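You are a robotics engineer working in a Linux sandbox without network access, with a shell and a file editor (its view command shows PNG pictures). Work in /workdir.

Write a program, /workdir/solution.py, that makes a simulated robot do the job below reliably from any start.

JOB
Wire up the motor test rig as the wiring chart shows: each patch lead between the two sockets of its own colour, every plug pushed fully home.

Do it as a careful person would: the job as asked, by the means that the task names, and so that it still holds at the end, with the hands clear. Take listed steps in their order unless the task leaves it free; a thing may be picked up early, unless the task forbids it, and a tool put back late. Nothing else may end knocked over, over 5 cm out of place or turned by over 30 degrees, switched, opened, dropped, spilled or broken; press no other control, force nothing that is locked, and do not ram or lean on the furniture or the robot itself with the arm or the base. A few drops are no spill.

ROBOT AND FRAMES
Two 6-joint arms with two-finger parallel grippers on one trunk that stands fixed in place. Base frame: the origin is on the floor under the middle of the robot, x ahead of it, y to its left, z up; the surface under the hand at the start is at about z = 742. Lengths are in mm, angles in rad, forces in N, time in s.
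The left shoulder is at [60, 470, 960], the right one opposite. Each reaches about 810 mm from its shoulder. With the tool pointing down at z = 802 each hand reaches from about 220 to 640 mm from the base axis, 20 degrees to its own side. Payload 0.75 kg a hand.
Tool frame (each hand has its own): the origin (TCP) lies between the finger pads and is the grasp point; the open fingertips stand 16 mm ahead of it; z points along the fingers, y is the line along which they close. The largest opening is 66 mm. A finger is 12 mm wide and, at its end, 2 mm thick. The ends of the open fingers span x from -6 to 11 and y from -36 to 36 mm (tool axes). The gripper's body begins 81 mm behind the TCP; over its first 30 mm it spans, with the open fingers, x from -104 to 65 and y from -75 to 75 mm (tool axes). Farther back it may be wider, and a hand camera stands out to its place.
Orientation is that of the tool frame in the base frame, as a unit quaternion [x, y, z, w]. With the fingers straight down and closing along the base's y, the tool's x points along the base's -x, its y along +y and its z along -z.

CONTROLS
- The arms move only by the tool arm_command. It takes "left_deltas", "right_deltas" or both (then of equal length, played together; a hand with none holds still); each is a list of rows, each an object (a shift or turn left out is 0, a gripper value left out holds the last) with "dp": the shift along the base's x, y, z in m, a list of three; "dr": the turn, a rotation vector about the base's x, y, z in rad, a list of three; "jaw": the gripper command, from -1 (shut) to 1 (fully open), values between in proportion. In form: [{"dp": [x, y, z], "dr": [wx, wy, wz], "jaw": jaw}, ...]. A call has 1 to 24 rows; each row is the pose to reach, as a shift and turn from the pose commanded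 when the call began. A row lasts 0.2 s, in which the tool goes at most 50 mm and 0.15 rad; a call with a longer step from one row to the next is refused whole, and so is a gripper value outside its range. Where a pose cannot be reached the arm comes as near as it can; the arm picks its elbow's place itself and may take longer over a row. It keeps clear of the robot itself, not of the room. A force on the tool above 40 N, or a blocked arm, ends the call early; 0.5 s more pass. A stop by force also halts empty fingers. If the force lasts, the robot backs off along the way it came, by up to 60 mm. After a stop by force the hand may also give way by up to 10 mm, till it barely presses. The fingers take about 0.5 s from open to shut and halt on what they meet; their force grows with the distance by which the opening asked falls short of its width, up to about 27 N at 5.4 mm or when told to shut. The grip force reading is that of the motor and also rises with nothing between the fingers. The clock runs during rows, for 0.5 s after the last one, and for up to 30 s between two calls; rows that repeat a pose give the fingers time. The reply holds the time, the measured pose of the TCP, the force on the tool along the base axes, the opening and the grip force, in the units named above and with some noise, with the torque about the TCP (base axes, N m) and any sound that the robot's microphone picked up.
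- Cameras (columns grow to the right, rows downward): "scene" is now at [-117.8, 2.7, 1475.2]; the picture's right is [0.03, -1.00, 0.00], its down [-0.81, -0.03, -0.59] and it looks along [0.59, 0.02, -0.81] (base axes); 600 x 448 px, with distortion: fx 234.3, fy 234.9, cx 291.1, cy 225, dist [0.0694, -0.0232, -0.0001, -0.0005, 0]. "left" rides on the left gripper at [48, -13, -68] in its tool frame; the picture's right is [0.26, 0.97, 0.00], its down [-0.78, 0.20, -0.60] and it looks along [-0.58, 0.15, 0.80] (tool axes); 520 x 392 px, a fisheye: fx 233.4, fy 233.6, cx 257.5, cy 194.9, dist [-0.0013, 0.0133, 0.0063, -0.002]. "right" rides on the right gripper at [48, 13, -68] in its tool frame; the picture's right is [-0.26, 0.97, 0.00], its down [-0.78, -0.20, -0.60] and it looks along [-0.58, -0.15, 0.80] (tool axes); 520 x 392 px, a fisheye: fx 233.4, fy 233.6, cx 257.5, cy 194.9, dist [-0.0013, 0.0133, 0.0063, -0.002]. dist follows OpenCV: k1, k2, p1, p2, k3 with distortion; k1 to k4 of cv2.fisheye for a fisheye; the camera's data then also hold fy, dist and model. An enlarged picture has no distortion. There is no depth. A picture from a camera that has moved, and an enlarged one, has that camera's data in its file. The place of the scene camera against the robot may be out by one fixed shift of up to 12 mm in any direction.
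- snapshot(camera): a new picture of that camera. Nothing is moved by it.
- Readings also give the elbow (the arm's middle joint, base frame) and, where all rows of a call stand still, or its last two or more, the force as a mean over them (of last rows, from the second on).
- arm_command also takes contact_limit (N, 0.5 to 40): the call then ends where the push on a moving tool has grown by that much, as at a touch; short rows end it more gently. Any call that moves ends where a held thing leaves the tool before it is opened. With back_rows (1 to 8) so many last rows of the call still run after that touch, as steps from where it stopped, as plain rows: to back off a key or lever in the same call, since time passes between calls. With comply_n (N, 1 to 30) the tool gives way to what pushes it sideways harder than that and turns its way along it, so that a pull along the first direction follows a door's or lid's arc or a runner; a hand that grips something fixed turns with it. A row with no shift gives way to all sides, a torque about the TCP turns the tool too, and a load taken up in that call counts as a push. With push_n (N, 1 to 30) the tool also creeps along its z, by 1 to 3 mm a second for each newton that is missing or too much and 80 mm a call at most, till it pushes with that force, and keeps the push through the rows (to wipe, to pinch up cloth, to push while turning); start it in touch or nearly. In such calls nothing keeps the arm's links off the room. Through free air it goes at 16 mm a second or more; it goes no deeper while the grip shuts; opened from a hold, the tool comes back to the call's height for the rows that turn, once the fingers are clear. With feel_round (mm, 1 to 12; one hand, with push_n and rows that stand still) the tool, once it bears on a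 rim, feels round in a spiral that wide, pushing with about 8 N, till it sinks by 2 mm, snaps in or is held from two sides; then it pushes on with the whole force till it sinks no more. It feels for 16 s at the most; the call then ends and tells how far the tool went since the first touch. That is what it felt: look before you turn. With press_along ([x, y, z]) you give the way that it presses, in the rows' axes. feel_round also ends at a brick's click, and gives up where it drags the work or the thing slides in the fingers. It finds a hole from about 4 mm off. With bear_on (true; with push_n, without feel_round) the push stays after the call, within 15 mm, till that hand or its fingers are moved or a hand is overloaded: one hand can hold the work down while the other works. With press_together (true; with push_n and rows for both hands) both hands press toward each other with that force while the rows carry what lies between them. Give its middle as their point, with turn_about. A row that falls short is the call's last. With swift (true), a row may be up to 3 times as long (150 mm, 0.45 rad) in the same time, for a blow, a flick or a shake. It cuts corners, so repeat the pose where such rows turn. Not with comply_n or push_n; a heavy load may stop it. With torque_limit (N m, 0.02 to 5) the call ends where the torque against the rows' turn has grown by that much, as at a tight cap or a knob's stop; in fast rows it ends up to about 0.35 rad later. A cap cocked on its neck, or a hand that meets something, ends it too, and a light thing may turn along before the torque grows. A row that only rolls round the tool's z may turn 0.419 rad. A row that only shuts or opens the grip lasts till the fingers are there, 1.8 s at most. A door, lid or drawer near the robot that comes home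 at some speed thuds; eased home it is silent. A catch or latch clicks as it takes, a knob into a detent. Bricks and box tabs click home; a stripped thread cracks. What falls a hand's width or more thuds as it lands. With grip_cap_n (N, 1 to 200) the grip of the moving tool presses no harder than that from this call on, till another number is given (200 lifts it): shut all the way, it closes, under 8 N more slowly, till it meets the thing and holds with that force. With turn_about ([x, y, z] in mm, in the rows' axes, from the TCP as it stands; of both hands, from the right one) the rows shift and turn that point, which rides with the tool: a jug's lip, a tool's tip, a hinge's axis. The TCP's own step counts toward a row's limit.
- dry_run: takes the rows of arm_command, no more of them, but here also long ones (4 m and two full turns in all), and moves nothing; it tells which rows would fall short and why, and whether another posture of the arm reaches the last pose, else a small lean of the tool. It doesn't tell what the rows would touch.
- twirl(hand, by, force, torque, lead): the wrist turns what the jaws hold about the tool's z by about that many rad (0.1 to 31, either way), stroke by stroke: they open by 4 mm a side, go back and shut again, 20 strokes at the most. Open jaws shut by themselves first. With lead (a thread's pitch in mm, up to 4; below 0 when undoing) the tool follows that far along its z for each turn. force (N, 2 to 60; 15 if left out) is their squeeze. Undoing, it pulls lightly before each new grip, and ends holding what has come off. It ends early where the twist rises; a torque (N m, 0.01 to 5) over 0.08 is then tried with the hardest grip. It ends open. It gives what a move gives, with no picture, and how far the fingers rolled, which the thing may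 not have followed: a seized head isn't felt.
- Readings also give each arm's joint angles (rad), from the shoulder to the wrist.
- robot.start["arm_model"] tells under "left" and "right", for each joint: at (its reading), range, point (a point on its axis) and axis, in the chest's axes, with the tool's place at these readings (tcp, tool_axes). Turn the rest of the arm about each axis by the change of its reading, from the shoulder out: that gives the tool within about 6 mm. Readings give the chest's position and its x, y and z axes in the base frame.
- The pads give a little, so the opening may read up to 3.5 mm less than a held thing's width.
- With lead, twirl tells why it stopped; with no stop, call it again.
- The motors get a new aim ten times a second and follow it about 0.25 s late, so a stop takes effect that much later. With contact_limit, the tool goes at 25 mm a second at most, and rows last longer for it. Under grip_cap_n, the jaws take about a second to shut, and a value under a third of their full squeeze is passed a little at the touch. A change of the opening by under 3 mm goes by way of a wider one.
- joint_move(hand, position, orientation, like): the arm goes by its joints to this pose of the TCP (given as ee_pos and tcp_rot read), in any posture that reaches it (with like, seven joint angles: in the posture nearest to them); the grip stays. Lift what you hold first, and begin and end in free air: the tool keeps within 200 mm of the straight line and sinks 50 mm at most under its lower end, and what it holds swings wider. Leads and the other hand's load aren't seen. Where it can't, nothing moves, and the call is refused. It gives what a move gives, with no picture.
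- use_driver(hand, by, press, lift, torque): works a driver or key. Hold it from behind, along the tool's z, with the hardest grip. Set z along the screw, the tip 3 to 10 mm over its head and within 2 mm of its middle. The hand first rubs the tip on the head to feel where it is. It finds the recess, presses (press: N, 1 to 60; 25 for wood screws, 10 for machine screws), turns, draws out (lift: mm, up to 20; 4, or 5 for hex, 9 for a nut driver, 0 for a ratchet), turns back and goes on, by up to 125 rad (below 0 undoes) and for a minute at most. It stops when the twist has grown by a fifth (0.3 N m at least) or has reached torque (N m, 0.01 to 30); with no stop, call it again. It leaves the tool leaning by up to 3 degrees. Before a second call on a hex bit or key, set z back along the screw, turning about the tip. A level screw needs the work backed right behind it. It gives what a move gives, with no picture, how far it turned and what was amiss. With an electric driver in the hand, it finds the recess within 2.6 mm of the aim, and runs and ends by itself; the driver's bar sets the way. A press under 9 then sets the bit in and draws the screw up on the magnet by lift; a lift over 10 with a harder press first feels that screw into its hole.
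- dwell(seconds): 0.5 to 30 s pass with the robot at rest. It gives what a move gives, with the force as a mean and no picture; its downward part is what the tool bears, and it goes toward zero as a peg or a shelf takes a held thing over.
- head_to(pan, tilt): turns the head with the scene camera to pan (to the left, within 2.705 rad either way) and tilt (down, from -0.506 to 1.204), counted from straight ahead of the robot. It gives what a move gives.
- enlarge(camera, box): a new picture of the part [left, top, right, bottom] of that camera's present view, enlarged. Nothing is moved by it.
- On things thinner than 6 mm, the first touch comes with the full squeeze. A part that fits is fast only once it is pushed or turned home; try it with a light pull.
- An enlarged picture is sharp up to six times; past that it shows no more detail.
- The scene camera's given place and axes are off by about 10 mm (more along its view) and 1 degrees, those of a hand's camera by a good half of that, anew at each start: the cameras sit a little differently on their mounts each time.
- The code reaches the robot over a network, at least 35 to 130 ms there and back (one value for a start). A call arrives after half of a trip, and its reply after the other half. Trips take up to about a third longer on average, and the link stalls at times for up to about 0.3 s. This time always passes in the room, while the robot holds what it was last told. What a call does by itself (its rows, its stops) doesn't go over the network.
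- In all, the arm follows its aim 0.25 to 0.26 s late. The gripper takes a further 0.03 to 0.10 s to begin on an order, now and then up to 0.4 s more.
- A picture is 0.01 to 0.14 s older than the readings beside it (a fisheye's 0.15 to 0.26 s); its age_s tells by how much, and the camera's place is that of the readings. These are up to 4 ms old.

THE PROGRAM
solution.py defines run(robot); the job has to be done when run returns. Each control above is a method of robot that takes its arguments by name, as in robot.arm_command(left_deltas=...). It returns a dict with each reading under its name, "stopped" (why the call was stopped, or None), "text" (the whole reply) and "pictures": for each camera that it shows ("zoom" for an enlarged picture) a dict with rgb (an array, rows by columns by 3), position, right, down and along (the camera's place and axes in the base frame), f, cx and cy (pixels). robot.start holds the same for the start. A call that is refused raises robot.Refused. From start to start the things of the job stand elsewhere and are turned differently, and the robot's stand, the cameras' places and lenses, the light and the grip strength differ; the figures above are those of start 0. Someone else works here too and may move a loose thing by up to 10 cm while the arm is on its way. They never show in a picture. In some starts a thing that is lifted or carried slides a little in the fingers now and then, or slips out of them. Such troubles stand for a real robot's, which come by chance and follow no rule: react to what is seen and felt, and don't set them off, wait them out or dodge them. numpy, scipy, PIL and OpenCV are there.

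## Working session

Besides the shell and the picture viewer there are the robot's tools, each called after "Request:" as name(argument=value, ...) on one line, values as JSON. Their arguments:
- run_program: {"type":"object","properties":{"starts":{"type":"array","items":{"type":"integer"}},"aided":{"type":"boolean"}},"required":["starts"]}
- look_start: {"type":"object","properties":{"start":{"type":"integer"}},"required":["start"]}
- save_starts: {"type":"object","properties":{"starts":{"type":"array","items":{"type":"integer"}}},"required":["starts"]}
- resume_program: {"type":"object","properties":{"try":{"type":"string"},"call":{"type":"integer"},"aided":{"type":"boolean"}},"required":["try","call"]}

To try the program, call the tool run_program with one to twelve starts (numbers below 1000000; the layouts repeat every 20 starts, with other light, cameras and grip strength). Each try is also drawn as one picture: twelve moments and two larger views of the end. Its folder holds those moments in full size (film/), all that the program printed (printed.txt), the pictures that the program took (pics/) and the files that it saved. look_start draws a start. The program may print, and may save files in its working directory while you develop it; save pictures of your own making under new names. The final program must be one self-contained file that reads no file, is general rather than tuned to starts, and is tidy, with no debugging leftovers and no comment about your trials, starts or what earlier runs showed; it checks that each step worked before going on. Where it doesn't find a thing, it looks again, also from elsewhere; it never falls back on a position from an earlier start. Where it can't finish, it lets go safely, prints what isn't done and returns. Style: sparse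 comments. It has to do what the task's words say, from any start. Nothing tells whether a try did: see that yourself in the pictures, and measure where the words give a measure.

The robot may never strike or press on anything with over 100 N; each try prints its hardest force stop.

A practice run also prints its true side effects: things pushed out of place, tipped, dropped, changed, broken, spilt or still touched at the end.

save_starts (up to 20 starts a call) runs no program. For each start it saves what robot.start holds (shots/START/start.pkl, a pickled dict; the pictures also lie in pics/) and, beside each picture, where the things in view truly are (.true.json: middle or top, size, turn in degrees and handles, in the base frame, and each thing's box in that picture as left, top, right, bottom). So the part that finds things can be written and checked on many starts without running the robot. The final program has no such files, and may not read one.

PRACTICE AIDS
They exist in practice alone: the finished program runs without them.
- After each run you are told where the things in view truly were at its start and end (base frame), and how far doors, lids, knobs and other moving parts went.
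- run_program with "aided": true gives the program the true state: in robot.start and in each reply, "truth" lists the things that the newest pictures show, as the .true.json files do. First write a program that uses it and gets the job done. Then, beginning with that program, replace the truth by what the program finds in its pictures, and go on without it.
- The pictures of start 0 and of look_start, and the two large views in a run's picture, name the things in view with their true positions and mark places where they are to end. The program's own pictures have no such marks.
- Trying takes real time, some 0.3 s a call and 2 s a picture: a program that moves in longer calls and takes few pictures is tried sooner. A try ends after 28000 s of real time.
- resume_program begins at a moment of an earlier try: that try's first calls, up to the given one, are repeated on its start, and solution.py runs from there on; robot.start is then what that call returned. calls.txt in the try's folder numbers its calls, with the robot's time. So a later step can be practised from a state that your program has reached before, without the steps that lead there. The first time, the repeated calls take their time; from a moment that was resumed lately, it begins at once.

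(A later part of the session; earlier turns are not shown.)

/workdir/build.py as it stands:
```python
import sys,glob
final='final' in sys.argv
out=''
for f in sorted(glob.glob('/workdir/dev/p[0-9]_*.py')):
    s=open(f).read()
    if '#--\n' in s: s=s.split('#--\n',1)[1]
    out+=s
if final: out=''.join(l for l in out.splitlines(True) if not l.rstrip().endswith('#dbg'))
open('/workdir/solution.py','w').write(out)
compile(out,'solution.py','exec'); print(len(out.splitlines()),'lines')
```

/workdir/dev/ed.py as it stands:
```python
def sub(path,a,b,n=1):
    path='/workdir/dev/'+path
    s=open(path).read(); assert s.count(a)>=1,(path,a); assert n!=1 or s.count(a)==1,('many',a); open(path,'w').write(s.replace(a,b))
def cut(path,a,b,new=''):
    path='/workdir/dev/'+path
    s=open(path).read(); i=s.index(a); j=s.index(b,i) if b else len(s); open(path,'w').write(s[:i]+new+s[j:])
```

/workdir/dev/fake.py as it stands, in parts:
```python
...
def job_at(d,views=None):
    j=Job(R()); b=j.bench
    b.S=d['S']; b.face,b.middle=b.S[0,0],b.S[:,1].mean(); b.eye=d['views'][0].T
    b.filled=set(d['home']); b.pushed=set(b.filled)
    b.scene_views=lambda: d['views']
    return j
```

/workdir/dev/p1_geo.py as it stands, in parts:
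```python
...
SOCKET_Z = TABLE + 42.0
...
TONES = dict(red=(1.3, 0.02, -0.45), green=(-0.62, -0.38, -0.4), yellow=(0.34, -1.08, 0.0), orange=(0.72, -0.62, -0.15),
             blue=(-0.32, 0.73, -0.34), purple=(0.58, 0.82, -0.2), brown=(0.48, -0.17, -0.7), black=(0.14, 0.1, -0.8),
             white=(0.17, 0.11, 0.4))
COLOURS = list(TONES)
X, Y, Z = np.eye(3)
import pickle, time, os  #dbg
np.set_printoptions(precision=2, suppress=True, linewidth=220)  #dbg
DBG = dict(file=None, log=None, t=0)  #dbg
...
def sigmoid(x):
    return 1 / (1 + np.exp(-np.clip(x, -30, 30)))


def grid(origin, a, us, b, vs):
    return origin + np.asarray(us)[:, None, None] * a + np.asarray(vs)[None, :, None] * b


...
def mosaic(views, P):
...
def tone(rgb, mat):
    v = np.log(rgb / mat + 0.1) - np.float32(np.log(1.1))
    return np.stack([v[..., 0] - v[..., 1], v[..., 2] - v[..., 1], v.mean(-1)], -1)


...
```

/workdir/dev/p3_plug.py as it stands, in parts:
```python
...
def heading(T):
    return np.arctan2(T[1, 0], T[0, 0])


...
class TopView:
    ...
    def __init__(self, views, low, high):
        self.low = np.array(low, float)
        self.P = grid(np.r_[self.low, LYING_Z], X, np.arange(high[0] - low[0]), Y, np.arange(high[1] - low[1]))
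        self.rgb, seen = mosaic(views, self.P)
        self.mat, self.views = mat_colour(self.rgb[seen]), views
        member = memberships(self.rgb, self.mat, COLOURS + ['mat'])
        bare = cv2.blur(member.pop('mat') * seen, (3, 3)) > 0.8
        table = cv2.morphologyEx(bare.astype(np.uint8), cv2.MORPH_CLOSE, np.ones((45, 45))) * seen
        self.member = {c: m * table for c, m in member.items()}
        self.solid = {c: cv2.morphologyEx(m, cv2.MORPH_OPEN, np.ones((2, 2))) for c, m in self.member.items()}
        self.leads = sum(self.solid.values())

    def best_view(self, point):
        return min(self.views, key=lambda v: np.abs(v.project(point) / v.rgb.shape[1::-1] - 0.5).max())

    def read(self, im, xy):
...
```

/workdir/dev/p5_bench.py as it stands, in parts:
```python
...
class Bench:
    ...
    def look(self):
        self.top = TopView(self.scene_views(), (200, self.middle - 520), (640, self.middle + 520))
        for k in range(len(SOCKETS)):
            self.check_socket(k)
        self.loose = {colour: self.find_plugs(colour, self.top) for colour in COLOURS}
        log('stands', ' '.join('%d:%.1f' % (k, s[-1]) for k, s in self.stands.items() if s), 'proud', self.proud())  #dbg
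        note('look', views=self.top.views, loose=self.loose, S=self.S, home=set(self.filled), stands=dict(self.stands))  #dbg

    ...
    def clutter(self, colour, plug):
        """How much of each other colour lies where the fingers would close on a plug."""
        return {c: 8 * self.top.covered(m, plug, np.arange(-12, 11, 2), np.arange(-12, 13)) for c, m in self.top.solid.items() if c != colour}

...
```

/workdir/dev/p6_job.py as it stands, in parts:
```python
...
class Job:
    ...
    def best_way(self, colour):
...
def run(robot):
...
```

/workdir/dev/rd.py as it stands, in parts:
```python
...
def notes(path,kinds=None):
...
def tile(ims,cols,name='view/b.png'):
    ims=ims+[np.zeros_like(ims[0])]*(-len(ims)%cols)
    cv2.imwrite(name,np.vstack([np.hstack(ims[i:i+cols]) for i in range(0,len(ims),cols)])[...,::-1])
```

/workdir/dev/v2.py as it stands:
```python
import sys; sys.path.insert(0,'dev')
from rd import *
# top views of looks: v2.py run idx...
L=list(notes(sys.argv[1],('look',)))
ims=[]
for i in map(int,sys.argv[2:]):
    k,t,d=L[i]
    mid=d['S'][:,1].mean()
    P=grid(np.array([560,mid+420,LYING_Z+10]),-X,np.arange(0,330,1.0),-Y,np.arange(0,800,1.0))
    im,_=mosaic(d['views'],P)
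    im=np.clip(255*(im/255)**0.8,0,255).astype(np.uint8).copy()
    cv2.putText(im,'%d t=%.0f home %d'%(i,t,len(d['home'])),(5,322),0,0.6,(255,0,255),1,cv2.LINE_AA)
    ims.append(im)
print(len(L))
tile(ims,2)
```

View /workdir/view/b.png

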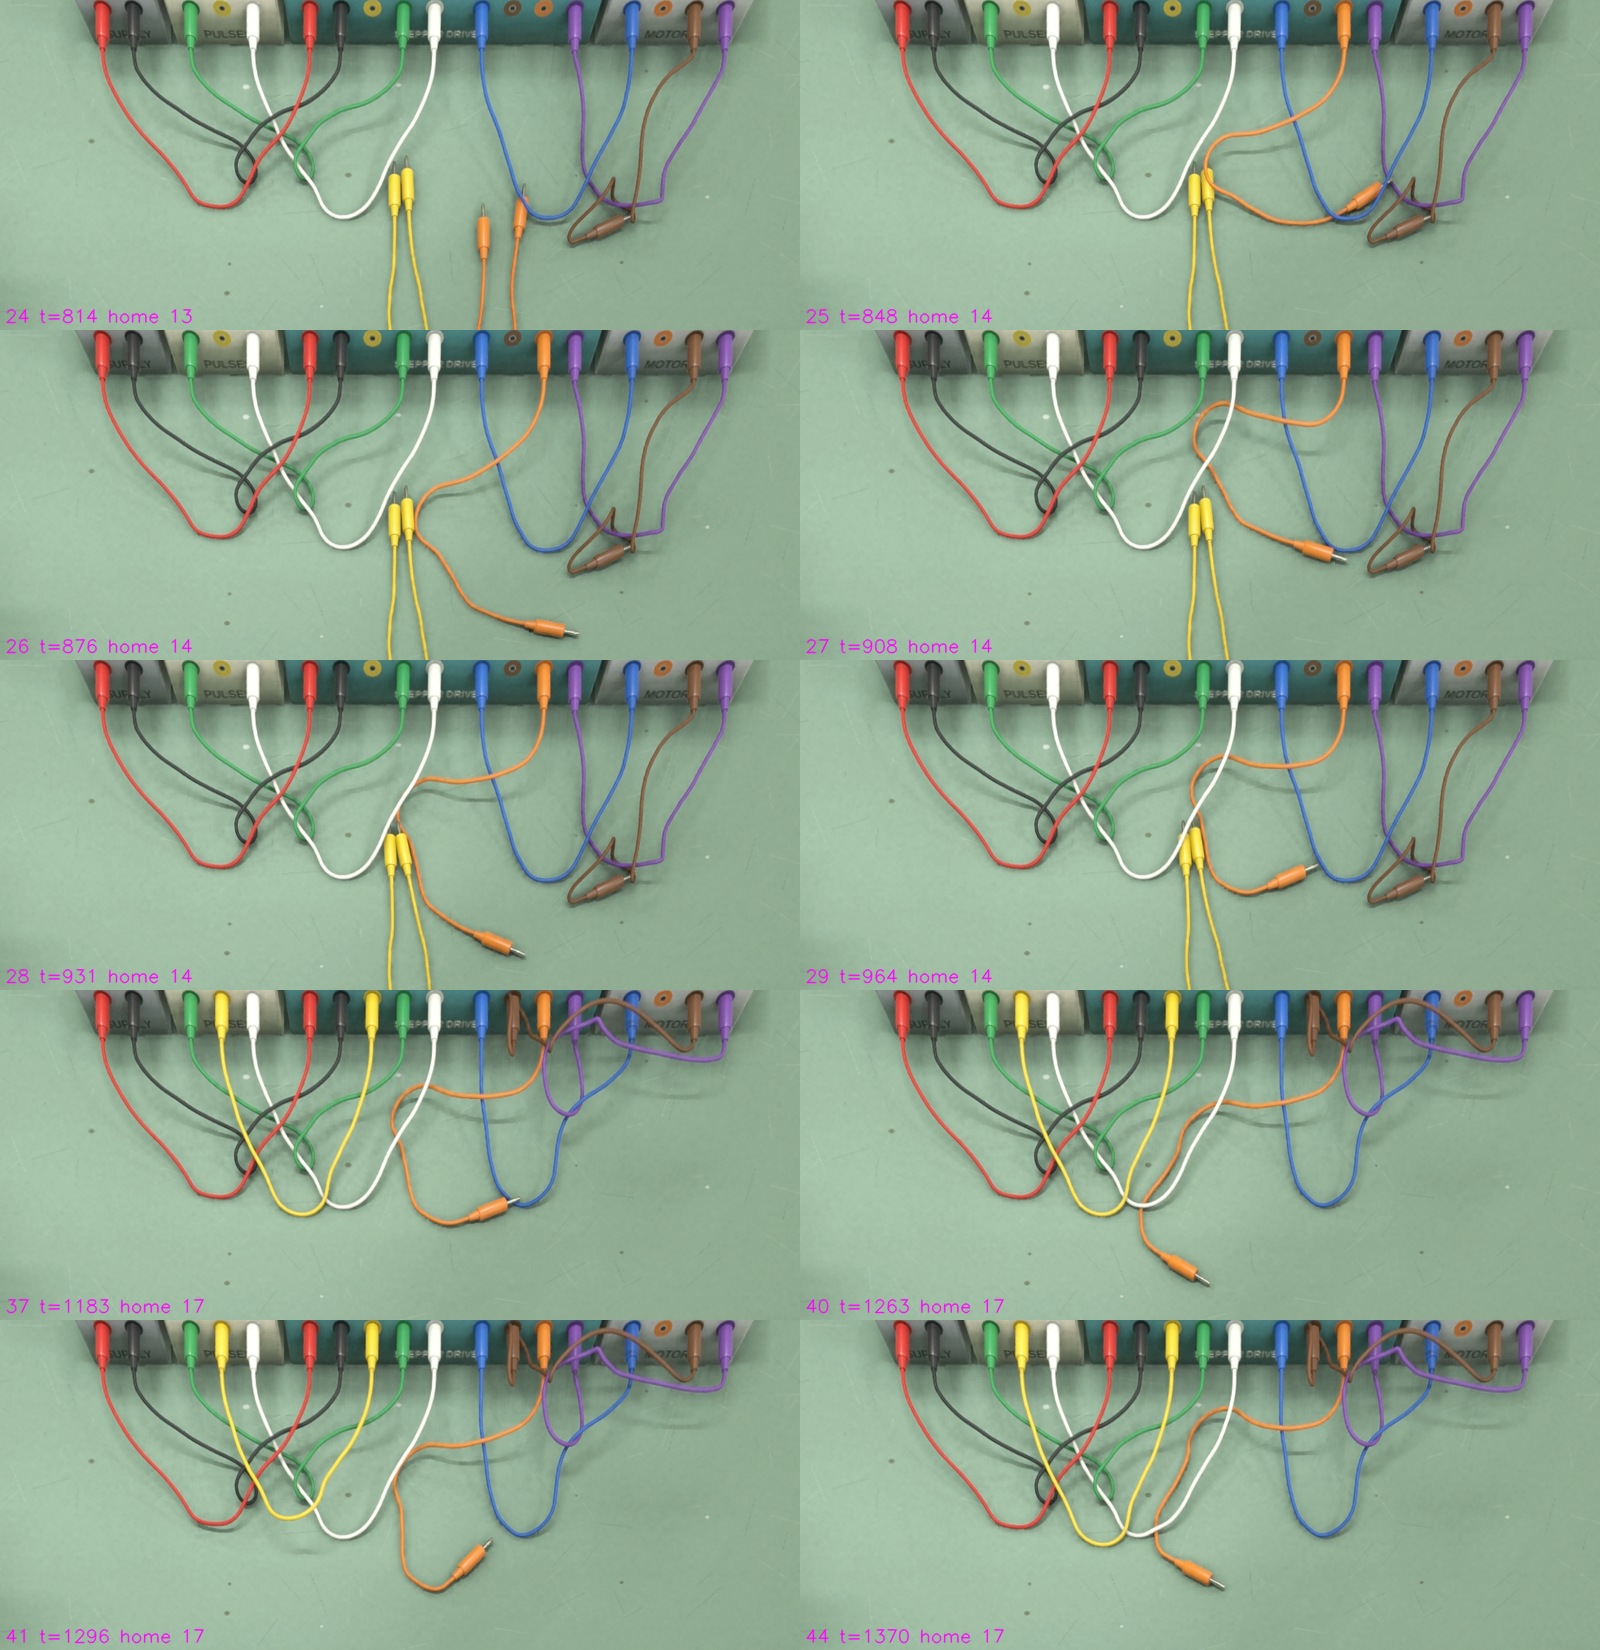

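```bash
cd /workdir; cat dev/fake.py; cat > dev/g5.py <<'E'
import sys; sys.path.insert(0,'dev')
from fake import *
DBG['log']=open('/dev/null','w')
L=list(notes('runs/'+sys.argv[1],('look',)))
for i in map(int,sys.argv[3:]):
    d=L[i][2]; j=job_at(d); b=j.bench; b.look(); c=sys.argv[2]
    for p in b.loose[c]:
        w=j.best_way(c)
        print(i,p[:2,3].round(),round(np.degrees(heading(p))),{k:round(float(v),2) for k,v in b.clutter(c,p).items() if v>0.03},w and (round(w.cost,1),w.arm.hand,w.tilt,w.k))
E
python3 dev/g5.py 016_start44 orange 22 23 24 25 26 27 28 29 37 38 39 40 41 42 43 44 45 46;python3 dev/g5.py 016_start44 brown 11 16 17 18 19 20 21 33 34 35
```

```text
import sys,time; sys.path.insert(0,'dev')
from rd import *
class R:
    start=pickle.load(open('shots/0/start.pkl','rb'))
def job_at(d,views=None):
    j=Job(R()); b=j.bench
    b.S=d['S']; b.face,b.middle=b.S[0,0],b.S[:,1].mean(); b.eye=d['views'][0].T
    b.filled=set(d['home']); b.pushed=set(b.filled)
    b.scene_views=lambda: d['views']
    return j
22 [ 363. -112.] -14 {'brown': 0.39, 'black': 0.03} (np.float64(2.0), 'right', 30, 12)
22 [ 353. -133.] -7 {'blue': 0.69, 'brown': 0.48, 'black': 0.04} (np.float64(2.0), 'right', 30, 12)
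23 [338. -94.] -16 {'brown': 0.44} (np.float64(2.1), 'right', 30, 12)
23 [ 353. -133.] -7 {'blue': 0.69, 'brown': 0.46} (np.float64(2.1), 'right', 30, 12)
24 [332. -95.] 1 {'brown': 0.24} (np.float64(1.7), 'right', 30, 12)
24 [ 353. -133.] -7 {'blue': 0.69, 'brown': 0.44} (np.float64(1.7), 'right', 30, 12)
25 [ 372. -180.] -56 {'blue': 1.11, 'brown': 0.46, 'black': 0.03} (np.float64(4.0), 'right', 22, 15)
26 [ 268. -162.] -100 {'red': 0.03, 'brown': 0.92} (np.float64(13.3), 'left', 38, 15)
27 [ 346. -130.] -107 {'blue': 0.31, 'brown': 0.84} (np.float64(14.4), 'left', 38, 15)
28 [ 283. -109.] -113 {'brown': 0.69} (np.float64(12.3), 'left', 30, 15)
29 [ 350. -102.] -66 {'brown': 0.84} (np.float64(2.7), 'right', 22, 15)
37 [ 348. -104.] -68 {'brown': 0.9} (np.float64(2.8), 'right', 22, 15)
38 [287. -57.] -98 {'brown': 0.79} (np.float64(12.4), 'left', 30, 15)
39 [321. -57.] -114 {'brown': 0.63} (np.float64(12.1), 'left', 30, 15)
40 [289.   7.] -121 {'brown': 0.37} (np.float64(11.7), 'left', 30, 15)
41 [327. -83.] -44 {'brown': 0.52} (np.float64(2.1), 'right', 22, 15)
42 [304. -50.] -74 {'brown': 0.79} (np.float64(3.0), 'right', 15, 15)
43 [290. -16.] -98 {'brown': 0.62} (np.float64(12.2), 'left', 30, 15)
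44 [314.  -7.] -118 {'brown': 0.47} (np.float64(11.8), 'left', 30, 15)
45 [326. -85.] -41 {'brown': 0.4} (np.float64(1.9), 'right', 22, 15)
46 [295. -51.] -73 {'brown': 0.78} (np.float64(3.0), 'right', 15, 15)
11 [ 474. -336.] -3 {'red': 0.04, 'orange': 0.05, 'black': 0.04} (np.float64(1.6), 'right', 15, 11)
11 [ 472. -378.] -3 {'red': 0.04, 'orange': 0.05, 'black': 0.05} (np.float64(1.6), 'right', 15, 11)
16 [ 472. -378.] -3 {'red': 0.04, 'orange': 0.05, 'black': 0.04} (np.float64(1.5), 'right', 15, 16)
18 [ 486. -311.] -21 {'red': 0.03, 'orange': 0.05, 'black': 0.05} (np.float64(1.2), 'right', 38, 11)
19 [ 486. -311.] -22 {'orange': 0.05, 'black': 0.05} (np.float64(1.1), 'right', 38, 11)
20 [ 341. -236.] -57 {'red': 0.06, 'purple': 0.21, 'black': 0.2} (np.float64(1.6), 'right', 30, 11)
21 [ 340. -222.] -65 {'red': 0.07, 'black': 0.06} (np.float64(0.8), 'right', 30, 11)
33 [ 350. -229.] -72 {'red': 0.04, 'black': 0.31} (np.float64(1.3), 'right', 30, 11)
34 [ 351. -197.] -71 {'red': 0.07, 'blue': 0.16, 'black': 0.07} (np.float64(1.1), 'right', 30, 11)
35 [ 346. -254.] -69 {'red': 0.04, 'black': 0.05} (np.float64(0.8), 'right', 30, 11)
```

```bash
cd /workdir; ls runs/016_start44 runs/016_start44/film; python3 dev/f2.py runs/016_start29 runs/016_start30 | cut -c1-260; grep -n stands runs/016_start44/log.txt | tail -9
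```

```text
runs/016_start44:
calls.txt
film
film.png
log.txt
notes.pkl
pics
printed.txt
solution.py

runs/016_start44/film:
00_0s.png
01_50s.png
02_103s.png
03_153s.png
04_241s.png
05_381s.png
06_589s.png
07_766s.png
08_952s.png
09_1115s.png
10_1376s.png
11_1638s.png
runs/016_start29 25 steps, 17 clean
   59.1 == tug yellow [ 284.72 -156.11 747.95] [-40. 0. 0.] right 30 plug [ 397.47 -123.16] to [ 359.73 -132.18] tz0.4 [tug grip 1.2 tip z 0.5] [tugged 1.2 [-39.02 0.83 7.81] [ 4.]
   195.3 red L5 t22 c2.7 (396 21 -49) hv0.92 tz-0.5 |0.87 STOP:blocked OK16
   332.2 == tug green [336.43 63.1 747.95] [-64.67 -26.79 0. ] right 30 plug [377.99 97.09] to [319.26 61.34] tz-0.5 [tug grip 1.2 tip z -0.2] [tugged 1.2 [-64.13 -25.29 7.43] [ ]
   360.3 green R8 t30 c0.9 (290 97 105) hv0.95 tz-0.6 GAP10.5
   424.4 == tug orange [ 329.01 -217.96 747.95] [-92.39 -38.27 0. ] right 30 plug [ 454.12 -208.79] to [ 358.49 - tz-0.2 [tug grip 1.5 tip z -0.3] [tugged 1.2 [-92.67 -40.24 6.65] [ ]
   662.8 == tug orange [ 319.33 -298.84 747.95] [-92.39 38.27 0. ] right 8 plug [ 385.65 -258.71] to [ 304.2 -266 tz-0.9 [tug grip 2.7 tip z -0.4] [HELD BACK [-21.07 5.99 -1.51] True] [tugged 2.7 [-71.07 32.18 7.58] [ 4] [HELD BACK [-19.26 5.03 -1.23] Fals]
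   685.9 == tug orange [ 238.74 -241.47 747.95] [ 0. -40. 0.] right 30 plug [ 332.03 -236.7 ] to [ 322.53 -240.16 tz-0.3 [tug grip 1.2 tip z -0.4] [tugged 1.2 [ 1.22 -38.98 7.84] [ 2]
   716.3 == tug orange [ 244.83 -266.82 747.95] [-15.31 36.96 0. ] right 22 plug [ 327.05 -243.77] to [ 313.85 -2 tz0.5 [tug grip 0.0 tip z 0.6] [tugged 0.0 [0.87 1.25 0.65] [ 2.13]
runs/016_start30 34 steps, 15 clean
   58.7 == tug orange [ 324.57 -114.63 747.95] [-92.39 38.27 0. ] right 30 plug [439.23 -88.85] to [349.03 -88.97 tz0.2 [tug grip 1.5 tip z 0.2] [tugged 1.5 [-92.93 38.45 4.95] [ 4]
   203.4 brown R11 t30 c1.0 (432 -352 -43) hv0.92 tz0.2 |0.93 d1(3 -0) |0.89 OK17
   251.0 == tug white [429.9 123.79 747.95] [-120.1 -49.75 0. ] left 30 plug [482.8 115.41] to [360.71 90.68] tz1.2 [tug grip 1.1 tip z 1.5] [tugged 1.3 [-119.71 -47.66 5.67] []
   312.9 red L0 t15 c1.1 (469 200 13) hv0.97 tz-0.1 |0.89 x+1 z-0 p-12 |0.91 OK18
   386.4 == tug black [461.15 329.02 747.95] [-120.1 49.75 0. ] left 30 plug [588.29 389.92] to [482. 376.09] tz0.2 [tug grip 1.5 tip z 0.2] [tugged 1.5 [-114.41 46.39 8.82] [ ]
   412.0 black L6 t30 c1.0 (484 394 26) hv0.84 tz0.3 |0.94 d1(-2 -0) |0.92 OK15
   459.0 == tug orange [255.22 -77.06 747.95] [-28.28 -28.28 0. ] right 30 plug [348.54 -72.65] to [316.6 -79.11] tz-1.4 [tug grip 1.7 tip z -1.4] [tugged 1.5 [-27.95 -27.88 6.07] [ ]
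   492.4 == tug orange [ 234.31 -100.59 747.95] [ 0. -40. 0.] right 30 plug [318.9 -88.16] to [306.16 -94.25] tz-1.2 [tug grip 1.7 tip z -1.4] [tugged 1.7 [ 0.68 -39.3 6.73] [ 3.]
   524.4 == tug orange [245.46 -62.79 747.95] [-15.31 -36.96 0. ] right 30 plug [338.87 -58.9 ] to [316.9 -64.88] tz-1.2 [tug grip 1.5 tip z -1.2] [tugged 1.5 [-16.28 -36.66 6.5 ] [ ]
   593.6 == tug orange [340.79 -73.8 747.95] [-64.67 26.79 0. ] left 30 plug [ 335.28 -166.91] to [ 321.73 -128.3 tz-0.1 [tug grip 1.7 tip z 0.1] [tugged 1.7 [-62.99 25.16 7.12] [ 3]
   620.1 == tug orange [289.7 -80.05 747.95] [64.67 26.79 0. ] left 30 plug [ 275.22 -123.23] to [317.42 -79.9 ] tz0.2 [tug grip 2.1 tip z 0.2] [tugged 2.1 [64.42 25.62 5.01] [-5.]
   649.0 == tug orange [346.24 -59.39 747.95] [-36.96 15.31 0. ] left 30 plug [333.81 -94.37] to [327.82 -76.24] tz-0.3 [tug grip 2.1 tip z -0.2] [tugged 2.1 [-37.67 13.76 6.78] [ 4]
   676.9 orange L15 t30 c14.3 (291 -81 -116) hv1.00 tz-0.1 [no seat] [put down (array([ 330. , -148.58])]
   994.1 == tug orange [331.49 -83.27 747.95] [-49.5 49.5 0. ] left 30 plug [ 333.14 -160.65] to [ 315.12 -103.72 tz-0.6 [tug grip 1.3 tip z -0.0] [tugged 1.3 [-48.81 48.09 5.9 ] [ 4]
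   1021.3 == tug orange [309.78 -47.8 747.95] [ 0. 100. 0.] left 30 plug [ 291.24 -114.68] to [304.48 -17. ] tz0.0 [tug grip 1.5 tip z 0.6] [tugged 1.3 [ 0.49 96.66 7.02] [ 4.]
   1054.6 orange L15 t30 c11.2 (276 -25 -135) hv0.95 tz-0.3 [no seat] [put down (array([330. , -68.58]), ]
   1127.3 == again 0 1.5000000000000027 0.6 left tz36.7 d20(0 1)
   1151.9 == again 6 0.800000000000002 0.0 left tz36.6 STOP:blocked d16(1 0)
   1177.6 == again 10 0.6000000000000019 0.11634391555959761 right tz37.1 STOP:blocked d16(-1 0)
553:1431.7 stands 4:0.4 9:0.6 2:0.2 8:0.4 1:0.1 6:0.3 5:0.3 0:0.2 13:2.2 17:1.1 10:0.4 14:0.5 16:0.8 12:0.7 3:0.5 7:0.0 11:2.3 proud [11, 12, 13, 17]
561:1456.0 stands 4:0.3 9:0.6 2:0.1 8:0.3 1:0.2 6:0.3 5:0.3 0:0.2 13:2.3 17:1.0 10:0.4 14:0.5 16:0.9 12:0.7 3:0.4 7:-0.1 11:2.3 proud [11, 12, 13, 17]
574:1483.9 stands 4:0.3 9:0.6 2:0.1 8:0.2 1:0.2 6:0.3 5:0.4 0:0.2 13:2.0 17:1.1 10:0.3 14:0.5 16:0.9 12:0.6 3:0.4 7:-0.1 11:2.4 proud [11, 13, 17]
584:1507.2 stands 4:0.4 9:0.6 2:0.2 8:0.2 1:0.2 6:0.3 5:0.4 0:0.2 13:2.3 17:1.1 10:0.4 14:0.6 16:0.8 12:0.6 3:0.4 7:-0.1 11:2.4 proud [11, 13, 17]
596:1533.1 stands 4:0.4 9:0.6 2:0.1 8:0.2 1:0.1 6:0.3 5:0.3 0:0.1 13:2.2 17:1.2 10:0.4 14:0.5 16:0.9 12:0.7 3:0.4 7:-0.1 11:2.4 proud [11, 12, 13, 17]
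609:1561.4 stands 4:0.4 9:0.6 2:0.1 8:0.3 1:0.1 6:0.3 5:0.3 0:0.1 13:1.8 17:1.1 10:0.3 14:0.5 16:0.9 12:0.3 3:0.4 7:-0.1 11:2.4 proud [11, 13, 17]
619:1584.8 stands 4:0.4 9:0.6 2:0.2 8:0.3 1:0.2 6:0.3 5:0.4 0:0.1 13:1.4 17:1.1 10:0.4 14:0.5 16:1.0 12:0.3 3:0.4 7:-0.1 11:2.4 proud [11, 13, 16, 17]
630:1610.0 stands 4:0.3 9:0.6 2:0.1 8:0.3 1:0.2 6:0.3 5:0.3 0:0.1 17:1.0 10:0.4 14:0.5 16:0.8 12:0.5 3:0.4 7:-0.1 11:2.4 proud [11, 17]
644:1637.6 stands 4:0.4 9:0.6 2:0.1 8:0.2 1:0.2 6:0.3 5:0.3 0:0.2 13:0.9 17:0.7 10:0.4 14:0.5 16:0.9 12:0.6 3:0.4 7:-0.1 11:2.4 proud [11]
```

```bash
cd /workdir; python3 dev/v2.py runs/016_start28 5 7 8 10 11 20 23 24 26 29
```

```text
34
```

View /workdir/view/b.png

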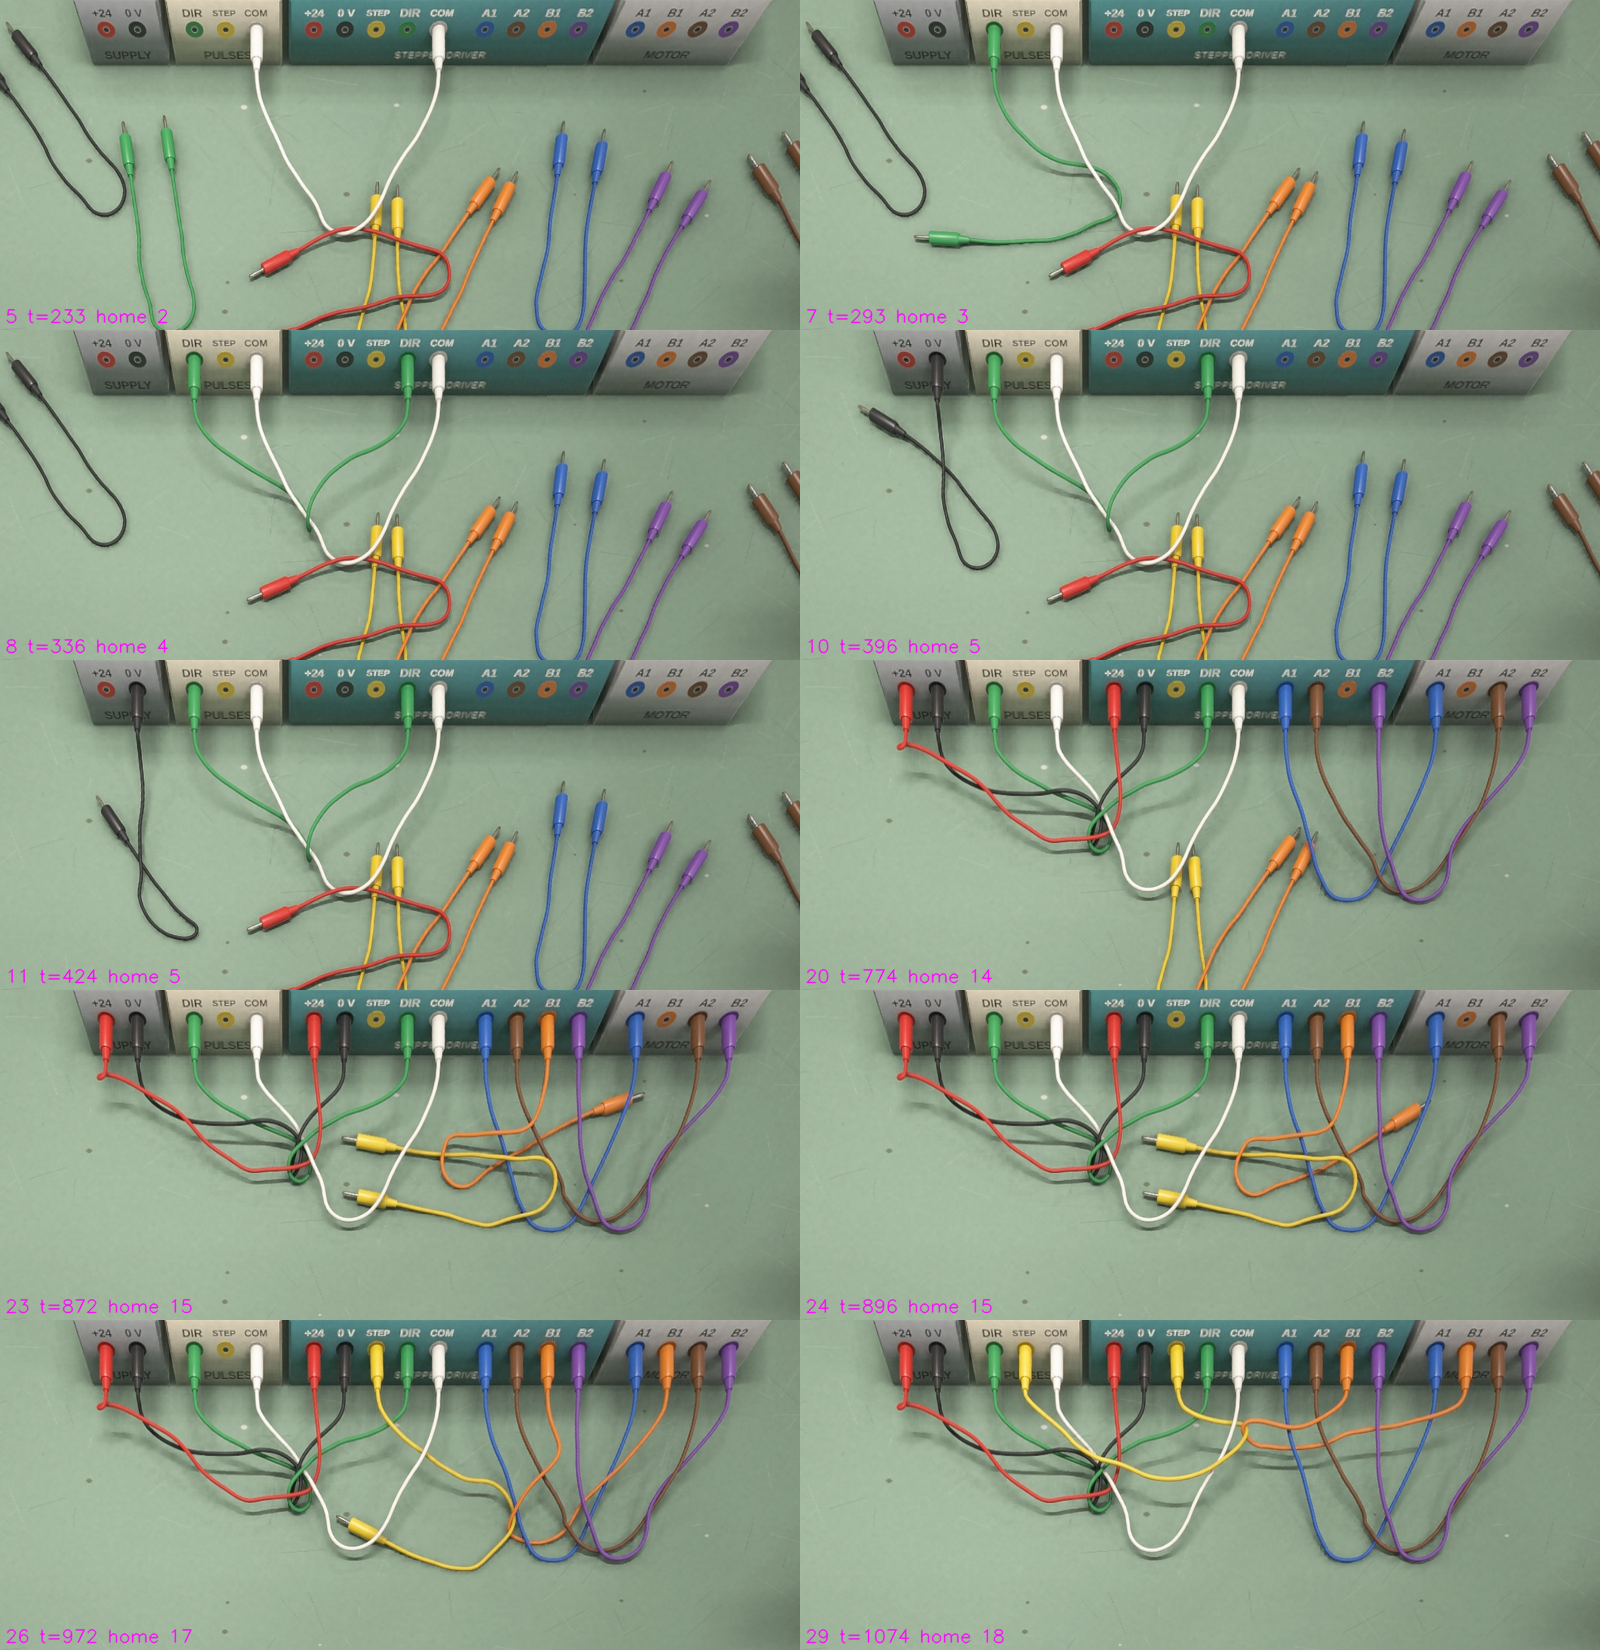

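```bash
cd /workdir; cat > dev/g6.py <<'E'
import sys; sys.path.insert(0,'dev')
from rd import *
# close view of the sockets in the last look: g6.py run[:idx] ...
ims=[]
for a in sys.argv[1:]:
    run,*i=a.split(':'); d=list(notes('runs/'+run,('look',)))[int(i[0]) if i else -1][2]
    S=d['S']; mid=S[:,1].mean()
    P=grid(np.array([S[0,0]+20,S[0,1]+20,SOCKET_Z]),-X,np.arange(0,90,0.4),-Y,np.arange(0,640,0.4))
    im,_=mosaic(d['views'],P)
    im=np.clip(255*(im/255)**0.8,0,255).astype(np.uint8).copy()
    for k,s in enumerate(S):
        st=d['stands'].get(k) or [np.nan]
        cv2.putText(im,'%.1f'%st[-1],(int((S[0,1]+20-s[1])/0.4)-14,14),0,0.5,(255,0,255),1,cv2.LINE_AA)
    cv2.putText(im,a,(5,220),0,0.6,(255,0,255),1,cv2.LINE_AA)
    ims.append(im)
tile(ims,1)
E
python3 dev/g6.py 016_start44 016_start28 016_start29 016_start30
```

```text
(no output)
```

View /workdir/view/b.png

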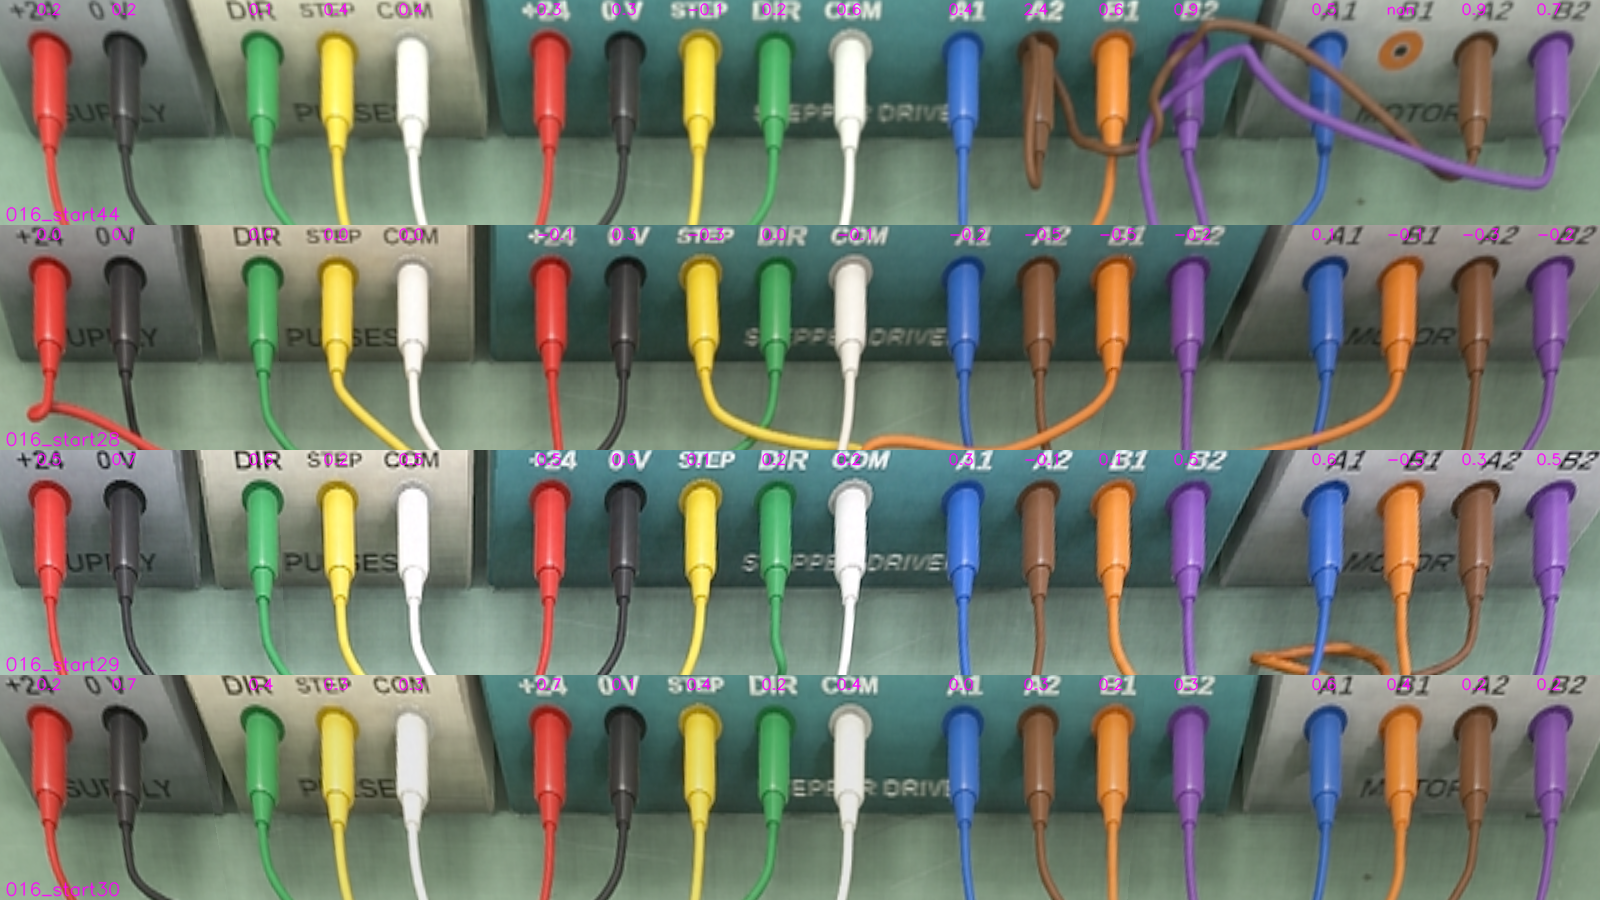

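```bash
cd /workdir; cat > /tmp/e.py <<'E'
import sys; sys.path.insert(0,'dev')
from ed import *
sub('p1_geo.py',"""COLOURS = list(TONES)
""","""COLOURS = list(TONES)
# The colours whose shaded side or edge can pass for another one.
SHADE_OF = dict(brown=('orange', 'yellow', 'red'), orange=('yellow',), red=('orange',), black=[c for c in TONES if c != 'black'])
""")
sub('p3_plug.py',"""        self.leads = sum(self.solid.values())
""","""        self.leads = sum(self.solid.values())
        beside = {c: cv2.dilate(cv2.erode(m, np.ones((2, 2))), np.ones((6, 6))) > 0.5 for c, m in self.member.items()}
        for c, lighter in SHADE_OF.items():
            self.solid[c] = self.solid[c] * ~np.any([beside[other] for other in lighter], 0)
""")
E
python3 /tmp/e.py; python3 build.py; python3 dev/g5.py 016_start44 orange 22 24 25 26 27 29 37 41;python3 dev/g5.py 016_start44 brown 11 20 21 33 34 35
cat > dev/g7.py <<'E'
import sys; sys.path.insert(0,'dev')
from fake import *
DBG['log']=open('/dev/null','w')
PAL=dict(red=(255,0,0),green=(0,200,0),yellow=(255,255,0),orange=(255,140,0),blue=(0,80,255),purple=(200,0,255),brown=(120,70,20),black=(0,0,0),white=(255,255,255))
ims=[]
for a in sys.argv[1:]:
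    run,i=a.split(':'); d=list(notes('runs/'+run,('look',)))[int(i)][2]
    j=job_at(d); b=j.bench; b.look(); t=b.top
    im=np.full(t.rgb.shape,150.)
    for c,m in t.solid.items(): im+=m[...,None]*(np.array(PAL[c])-150)
    f=lambda x:np.clip(x[20:350,120:920][::-1,::-1],0,255).astype(np.uint8).copy()
    ims+=[f(t.rgb),f(im)]
tile(ims,2)
E
python3 dev/g7.py 016_start44:29 016_start28:24 016_start30:20 016_start29:20
```

```text
1453 lines
22 [ 363. -112.] -14 {} (np.float64(1.2), 'right', 30, 12)
22 [ 353. -133.] -7 {'blue': 0.69} (np.float64(1.2), 'right', 30, 12)
24 [332. -95.] 1 {} (np.float64(1.2), 'right', 30, 12)
24 [ 353. -133.] -7 {'blue': 0.69} (np.float64(1.2), 'right', 30, 12)
25 [ 372. -180.] -56 {'blue': 1.11} (np.float64(3.0), 'right', 22, 15)
26 [ 268. -162.] -100 {} (np.float64(11.4), 'left', 38, 15)
27 [ 346. -130.] -107 {'blue': 0.31} (np.float64(12.6), 'left', 38, 15)
29 [ 350. -102.] -66 {} (np.float64(1.0), 'right', 22, 15)
37 [ 348. -104.] -68 {} (np.float64(1.0), 'right', 22, 15)
41 [327. -83.] -44 {} (np.float64(1.1), 'right', 22, 15)
11 [ 474. -336.] -3 {'red': 0.04, 'orange': 0.05} (np.float64(1.6), 'right', 15, 11)
11 [ 472. -378.] -3 {'red': 0.04, 'orange': 0.05} (np.float64(1.6), 'right', 15, 11)
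20 [ 341. -236.] -57 {'red': 0.06, 'purple': 0.21} (np.float64(1.2), 'right', 30, 11)
21 [ 340. -222.] -65 {'red': 0.07} (np.float64(0.8), 'right', 30, 11)
33 [ 350. -229.] -72 {'red': 0.04} (np.float64(0.7), 'right', 30, 11)
34 [ 351. -197.] -71 {'red': 0.07, 'blue': 0.16} (np.float64(1.0), 'right', 30, 11)
35 [ 346. -254.] -69 {'red': 0.04} (np.float64(0.7), 'right', 30, 11)
```

View /workdir/view/b.png

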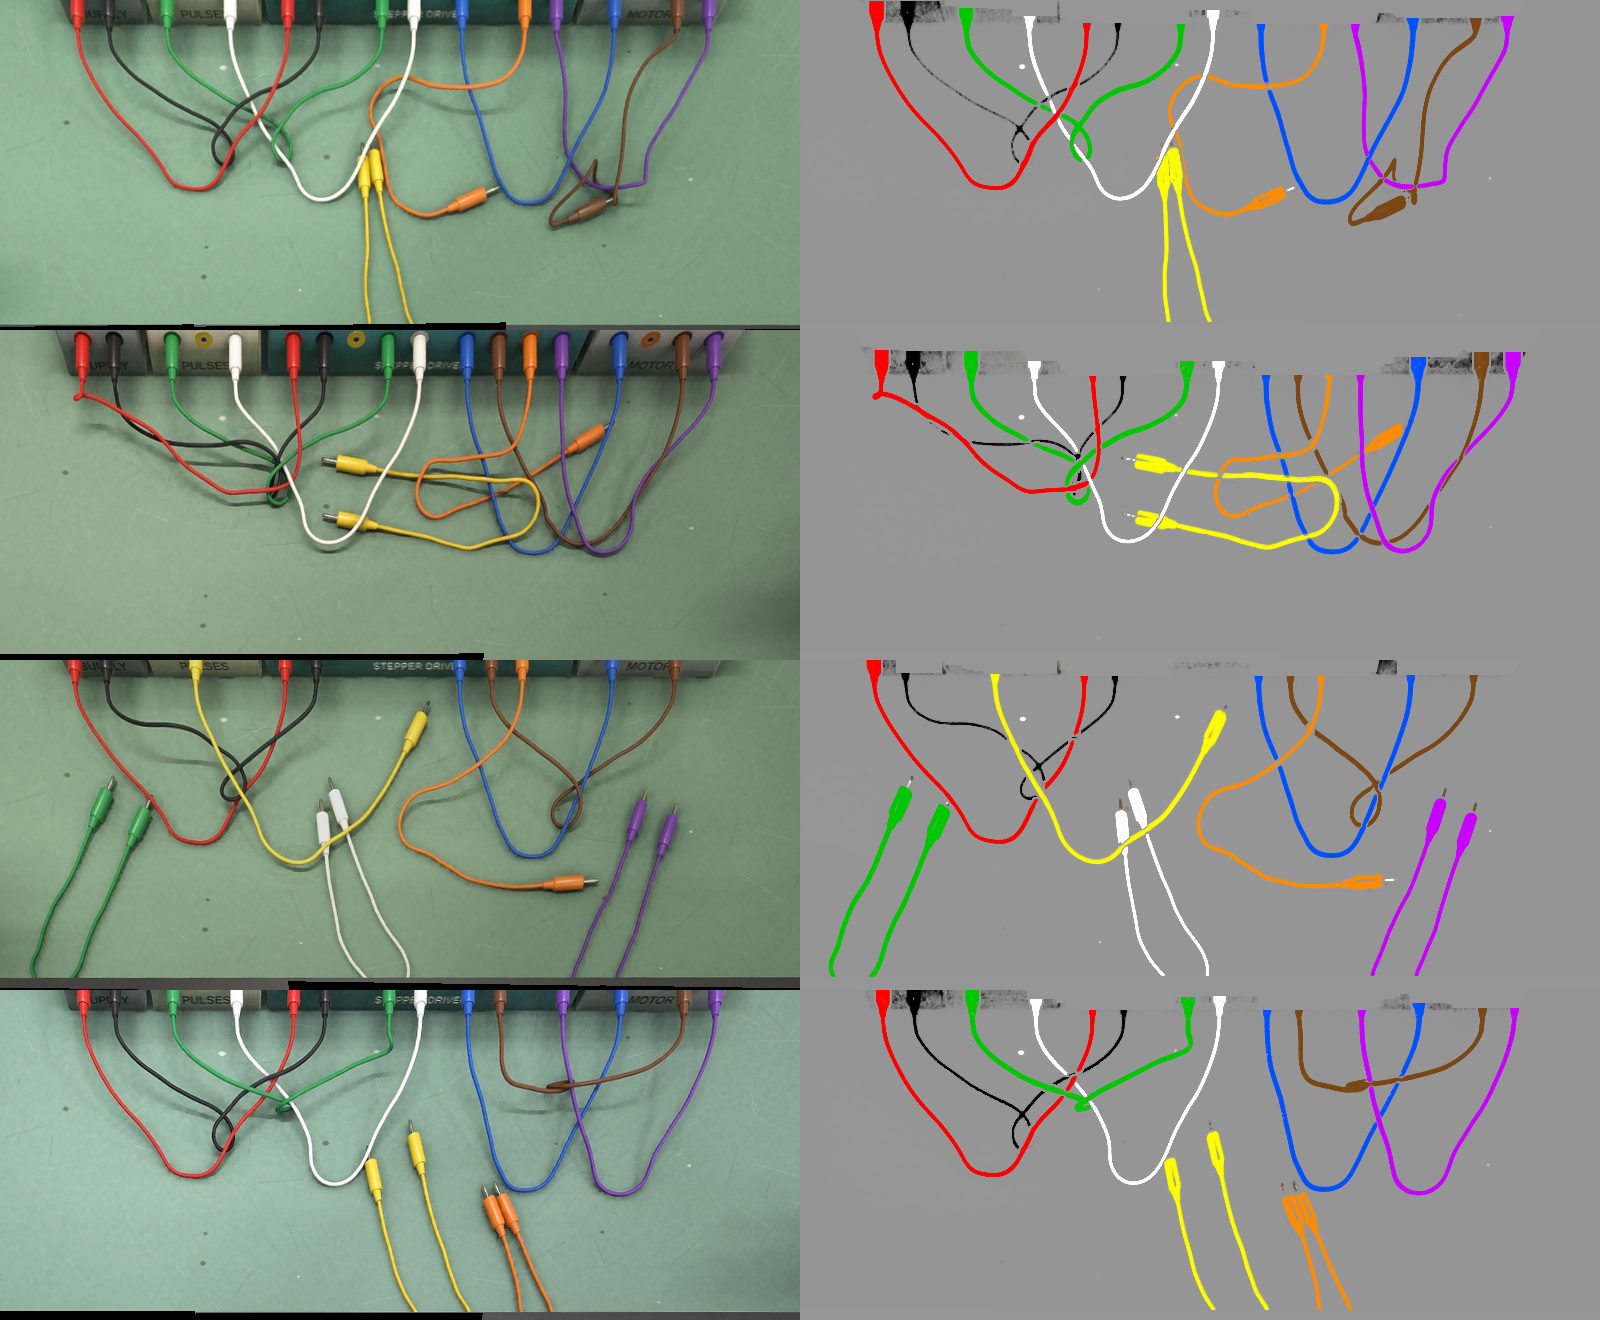

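```bash
cd /workdir; cat > dev/g8.py <<'E'
import sys; sys.path.insert(0,'dev')
from fake import *
DBG['log']=open('/dev/null','w')
ims=[]
for a in sys.argv[1:]:
    run,i=a.split(':'); d=list(notes('runs/'+run,('look',)))[int(i)][2]
    j=job_at(d); b=j.bench; b.look(); t=b.top
    tn=tone(t.rgb,t.mat)
    dark=cv2.morphologyEx(tn[...,2],cv2.MORPH_BLACKHAT,np.ones((9,9)))
    other=sum(m for c,m in t.member.items() if c!='black')
    new=sigmoid((dark-0.45)/0.05)*(cv2.dilate(other,np.ones((4,4)))<0.5)
    f=lambda x:np.clip(x[40:340,520:920][::-1,::-1],0,255).astype(np.uint8).copy()
    g=lambda m:f(np.dstack([255-255*m]*3))
    ims+=[f(t.rgb),g(t.solid['black']),g(dark),g(new)]
tile(ims,4)
E
python3 dev/g8.py 016_start44:29 016_start28:10 016_start30:20 016_start29:0 015_start26:25
```

```text
(no output)
```

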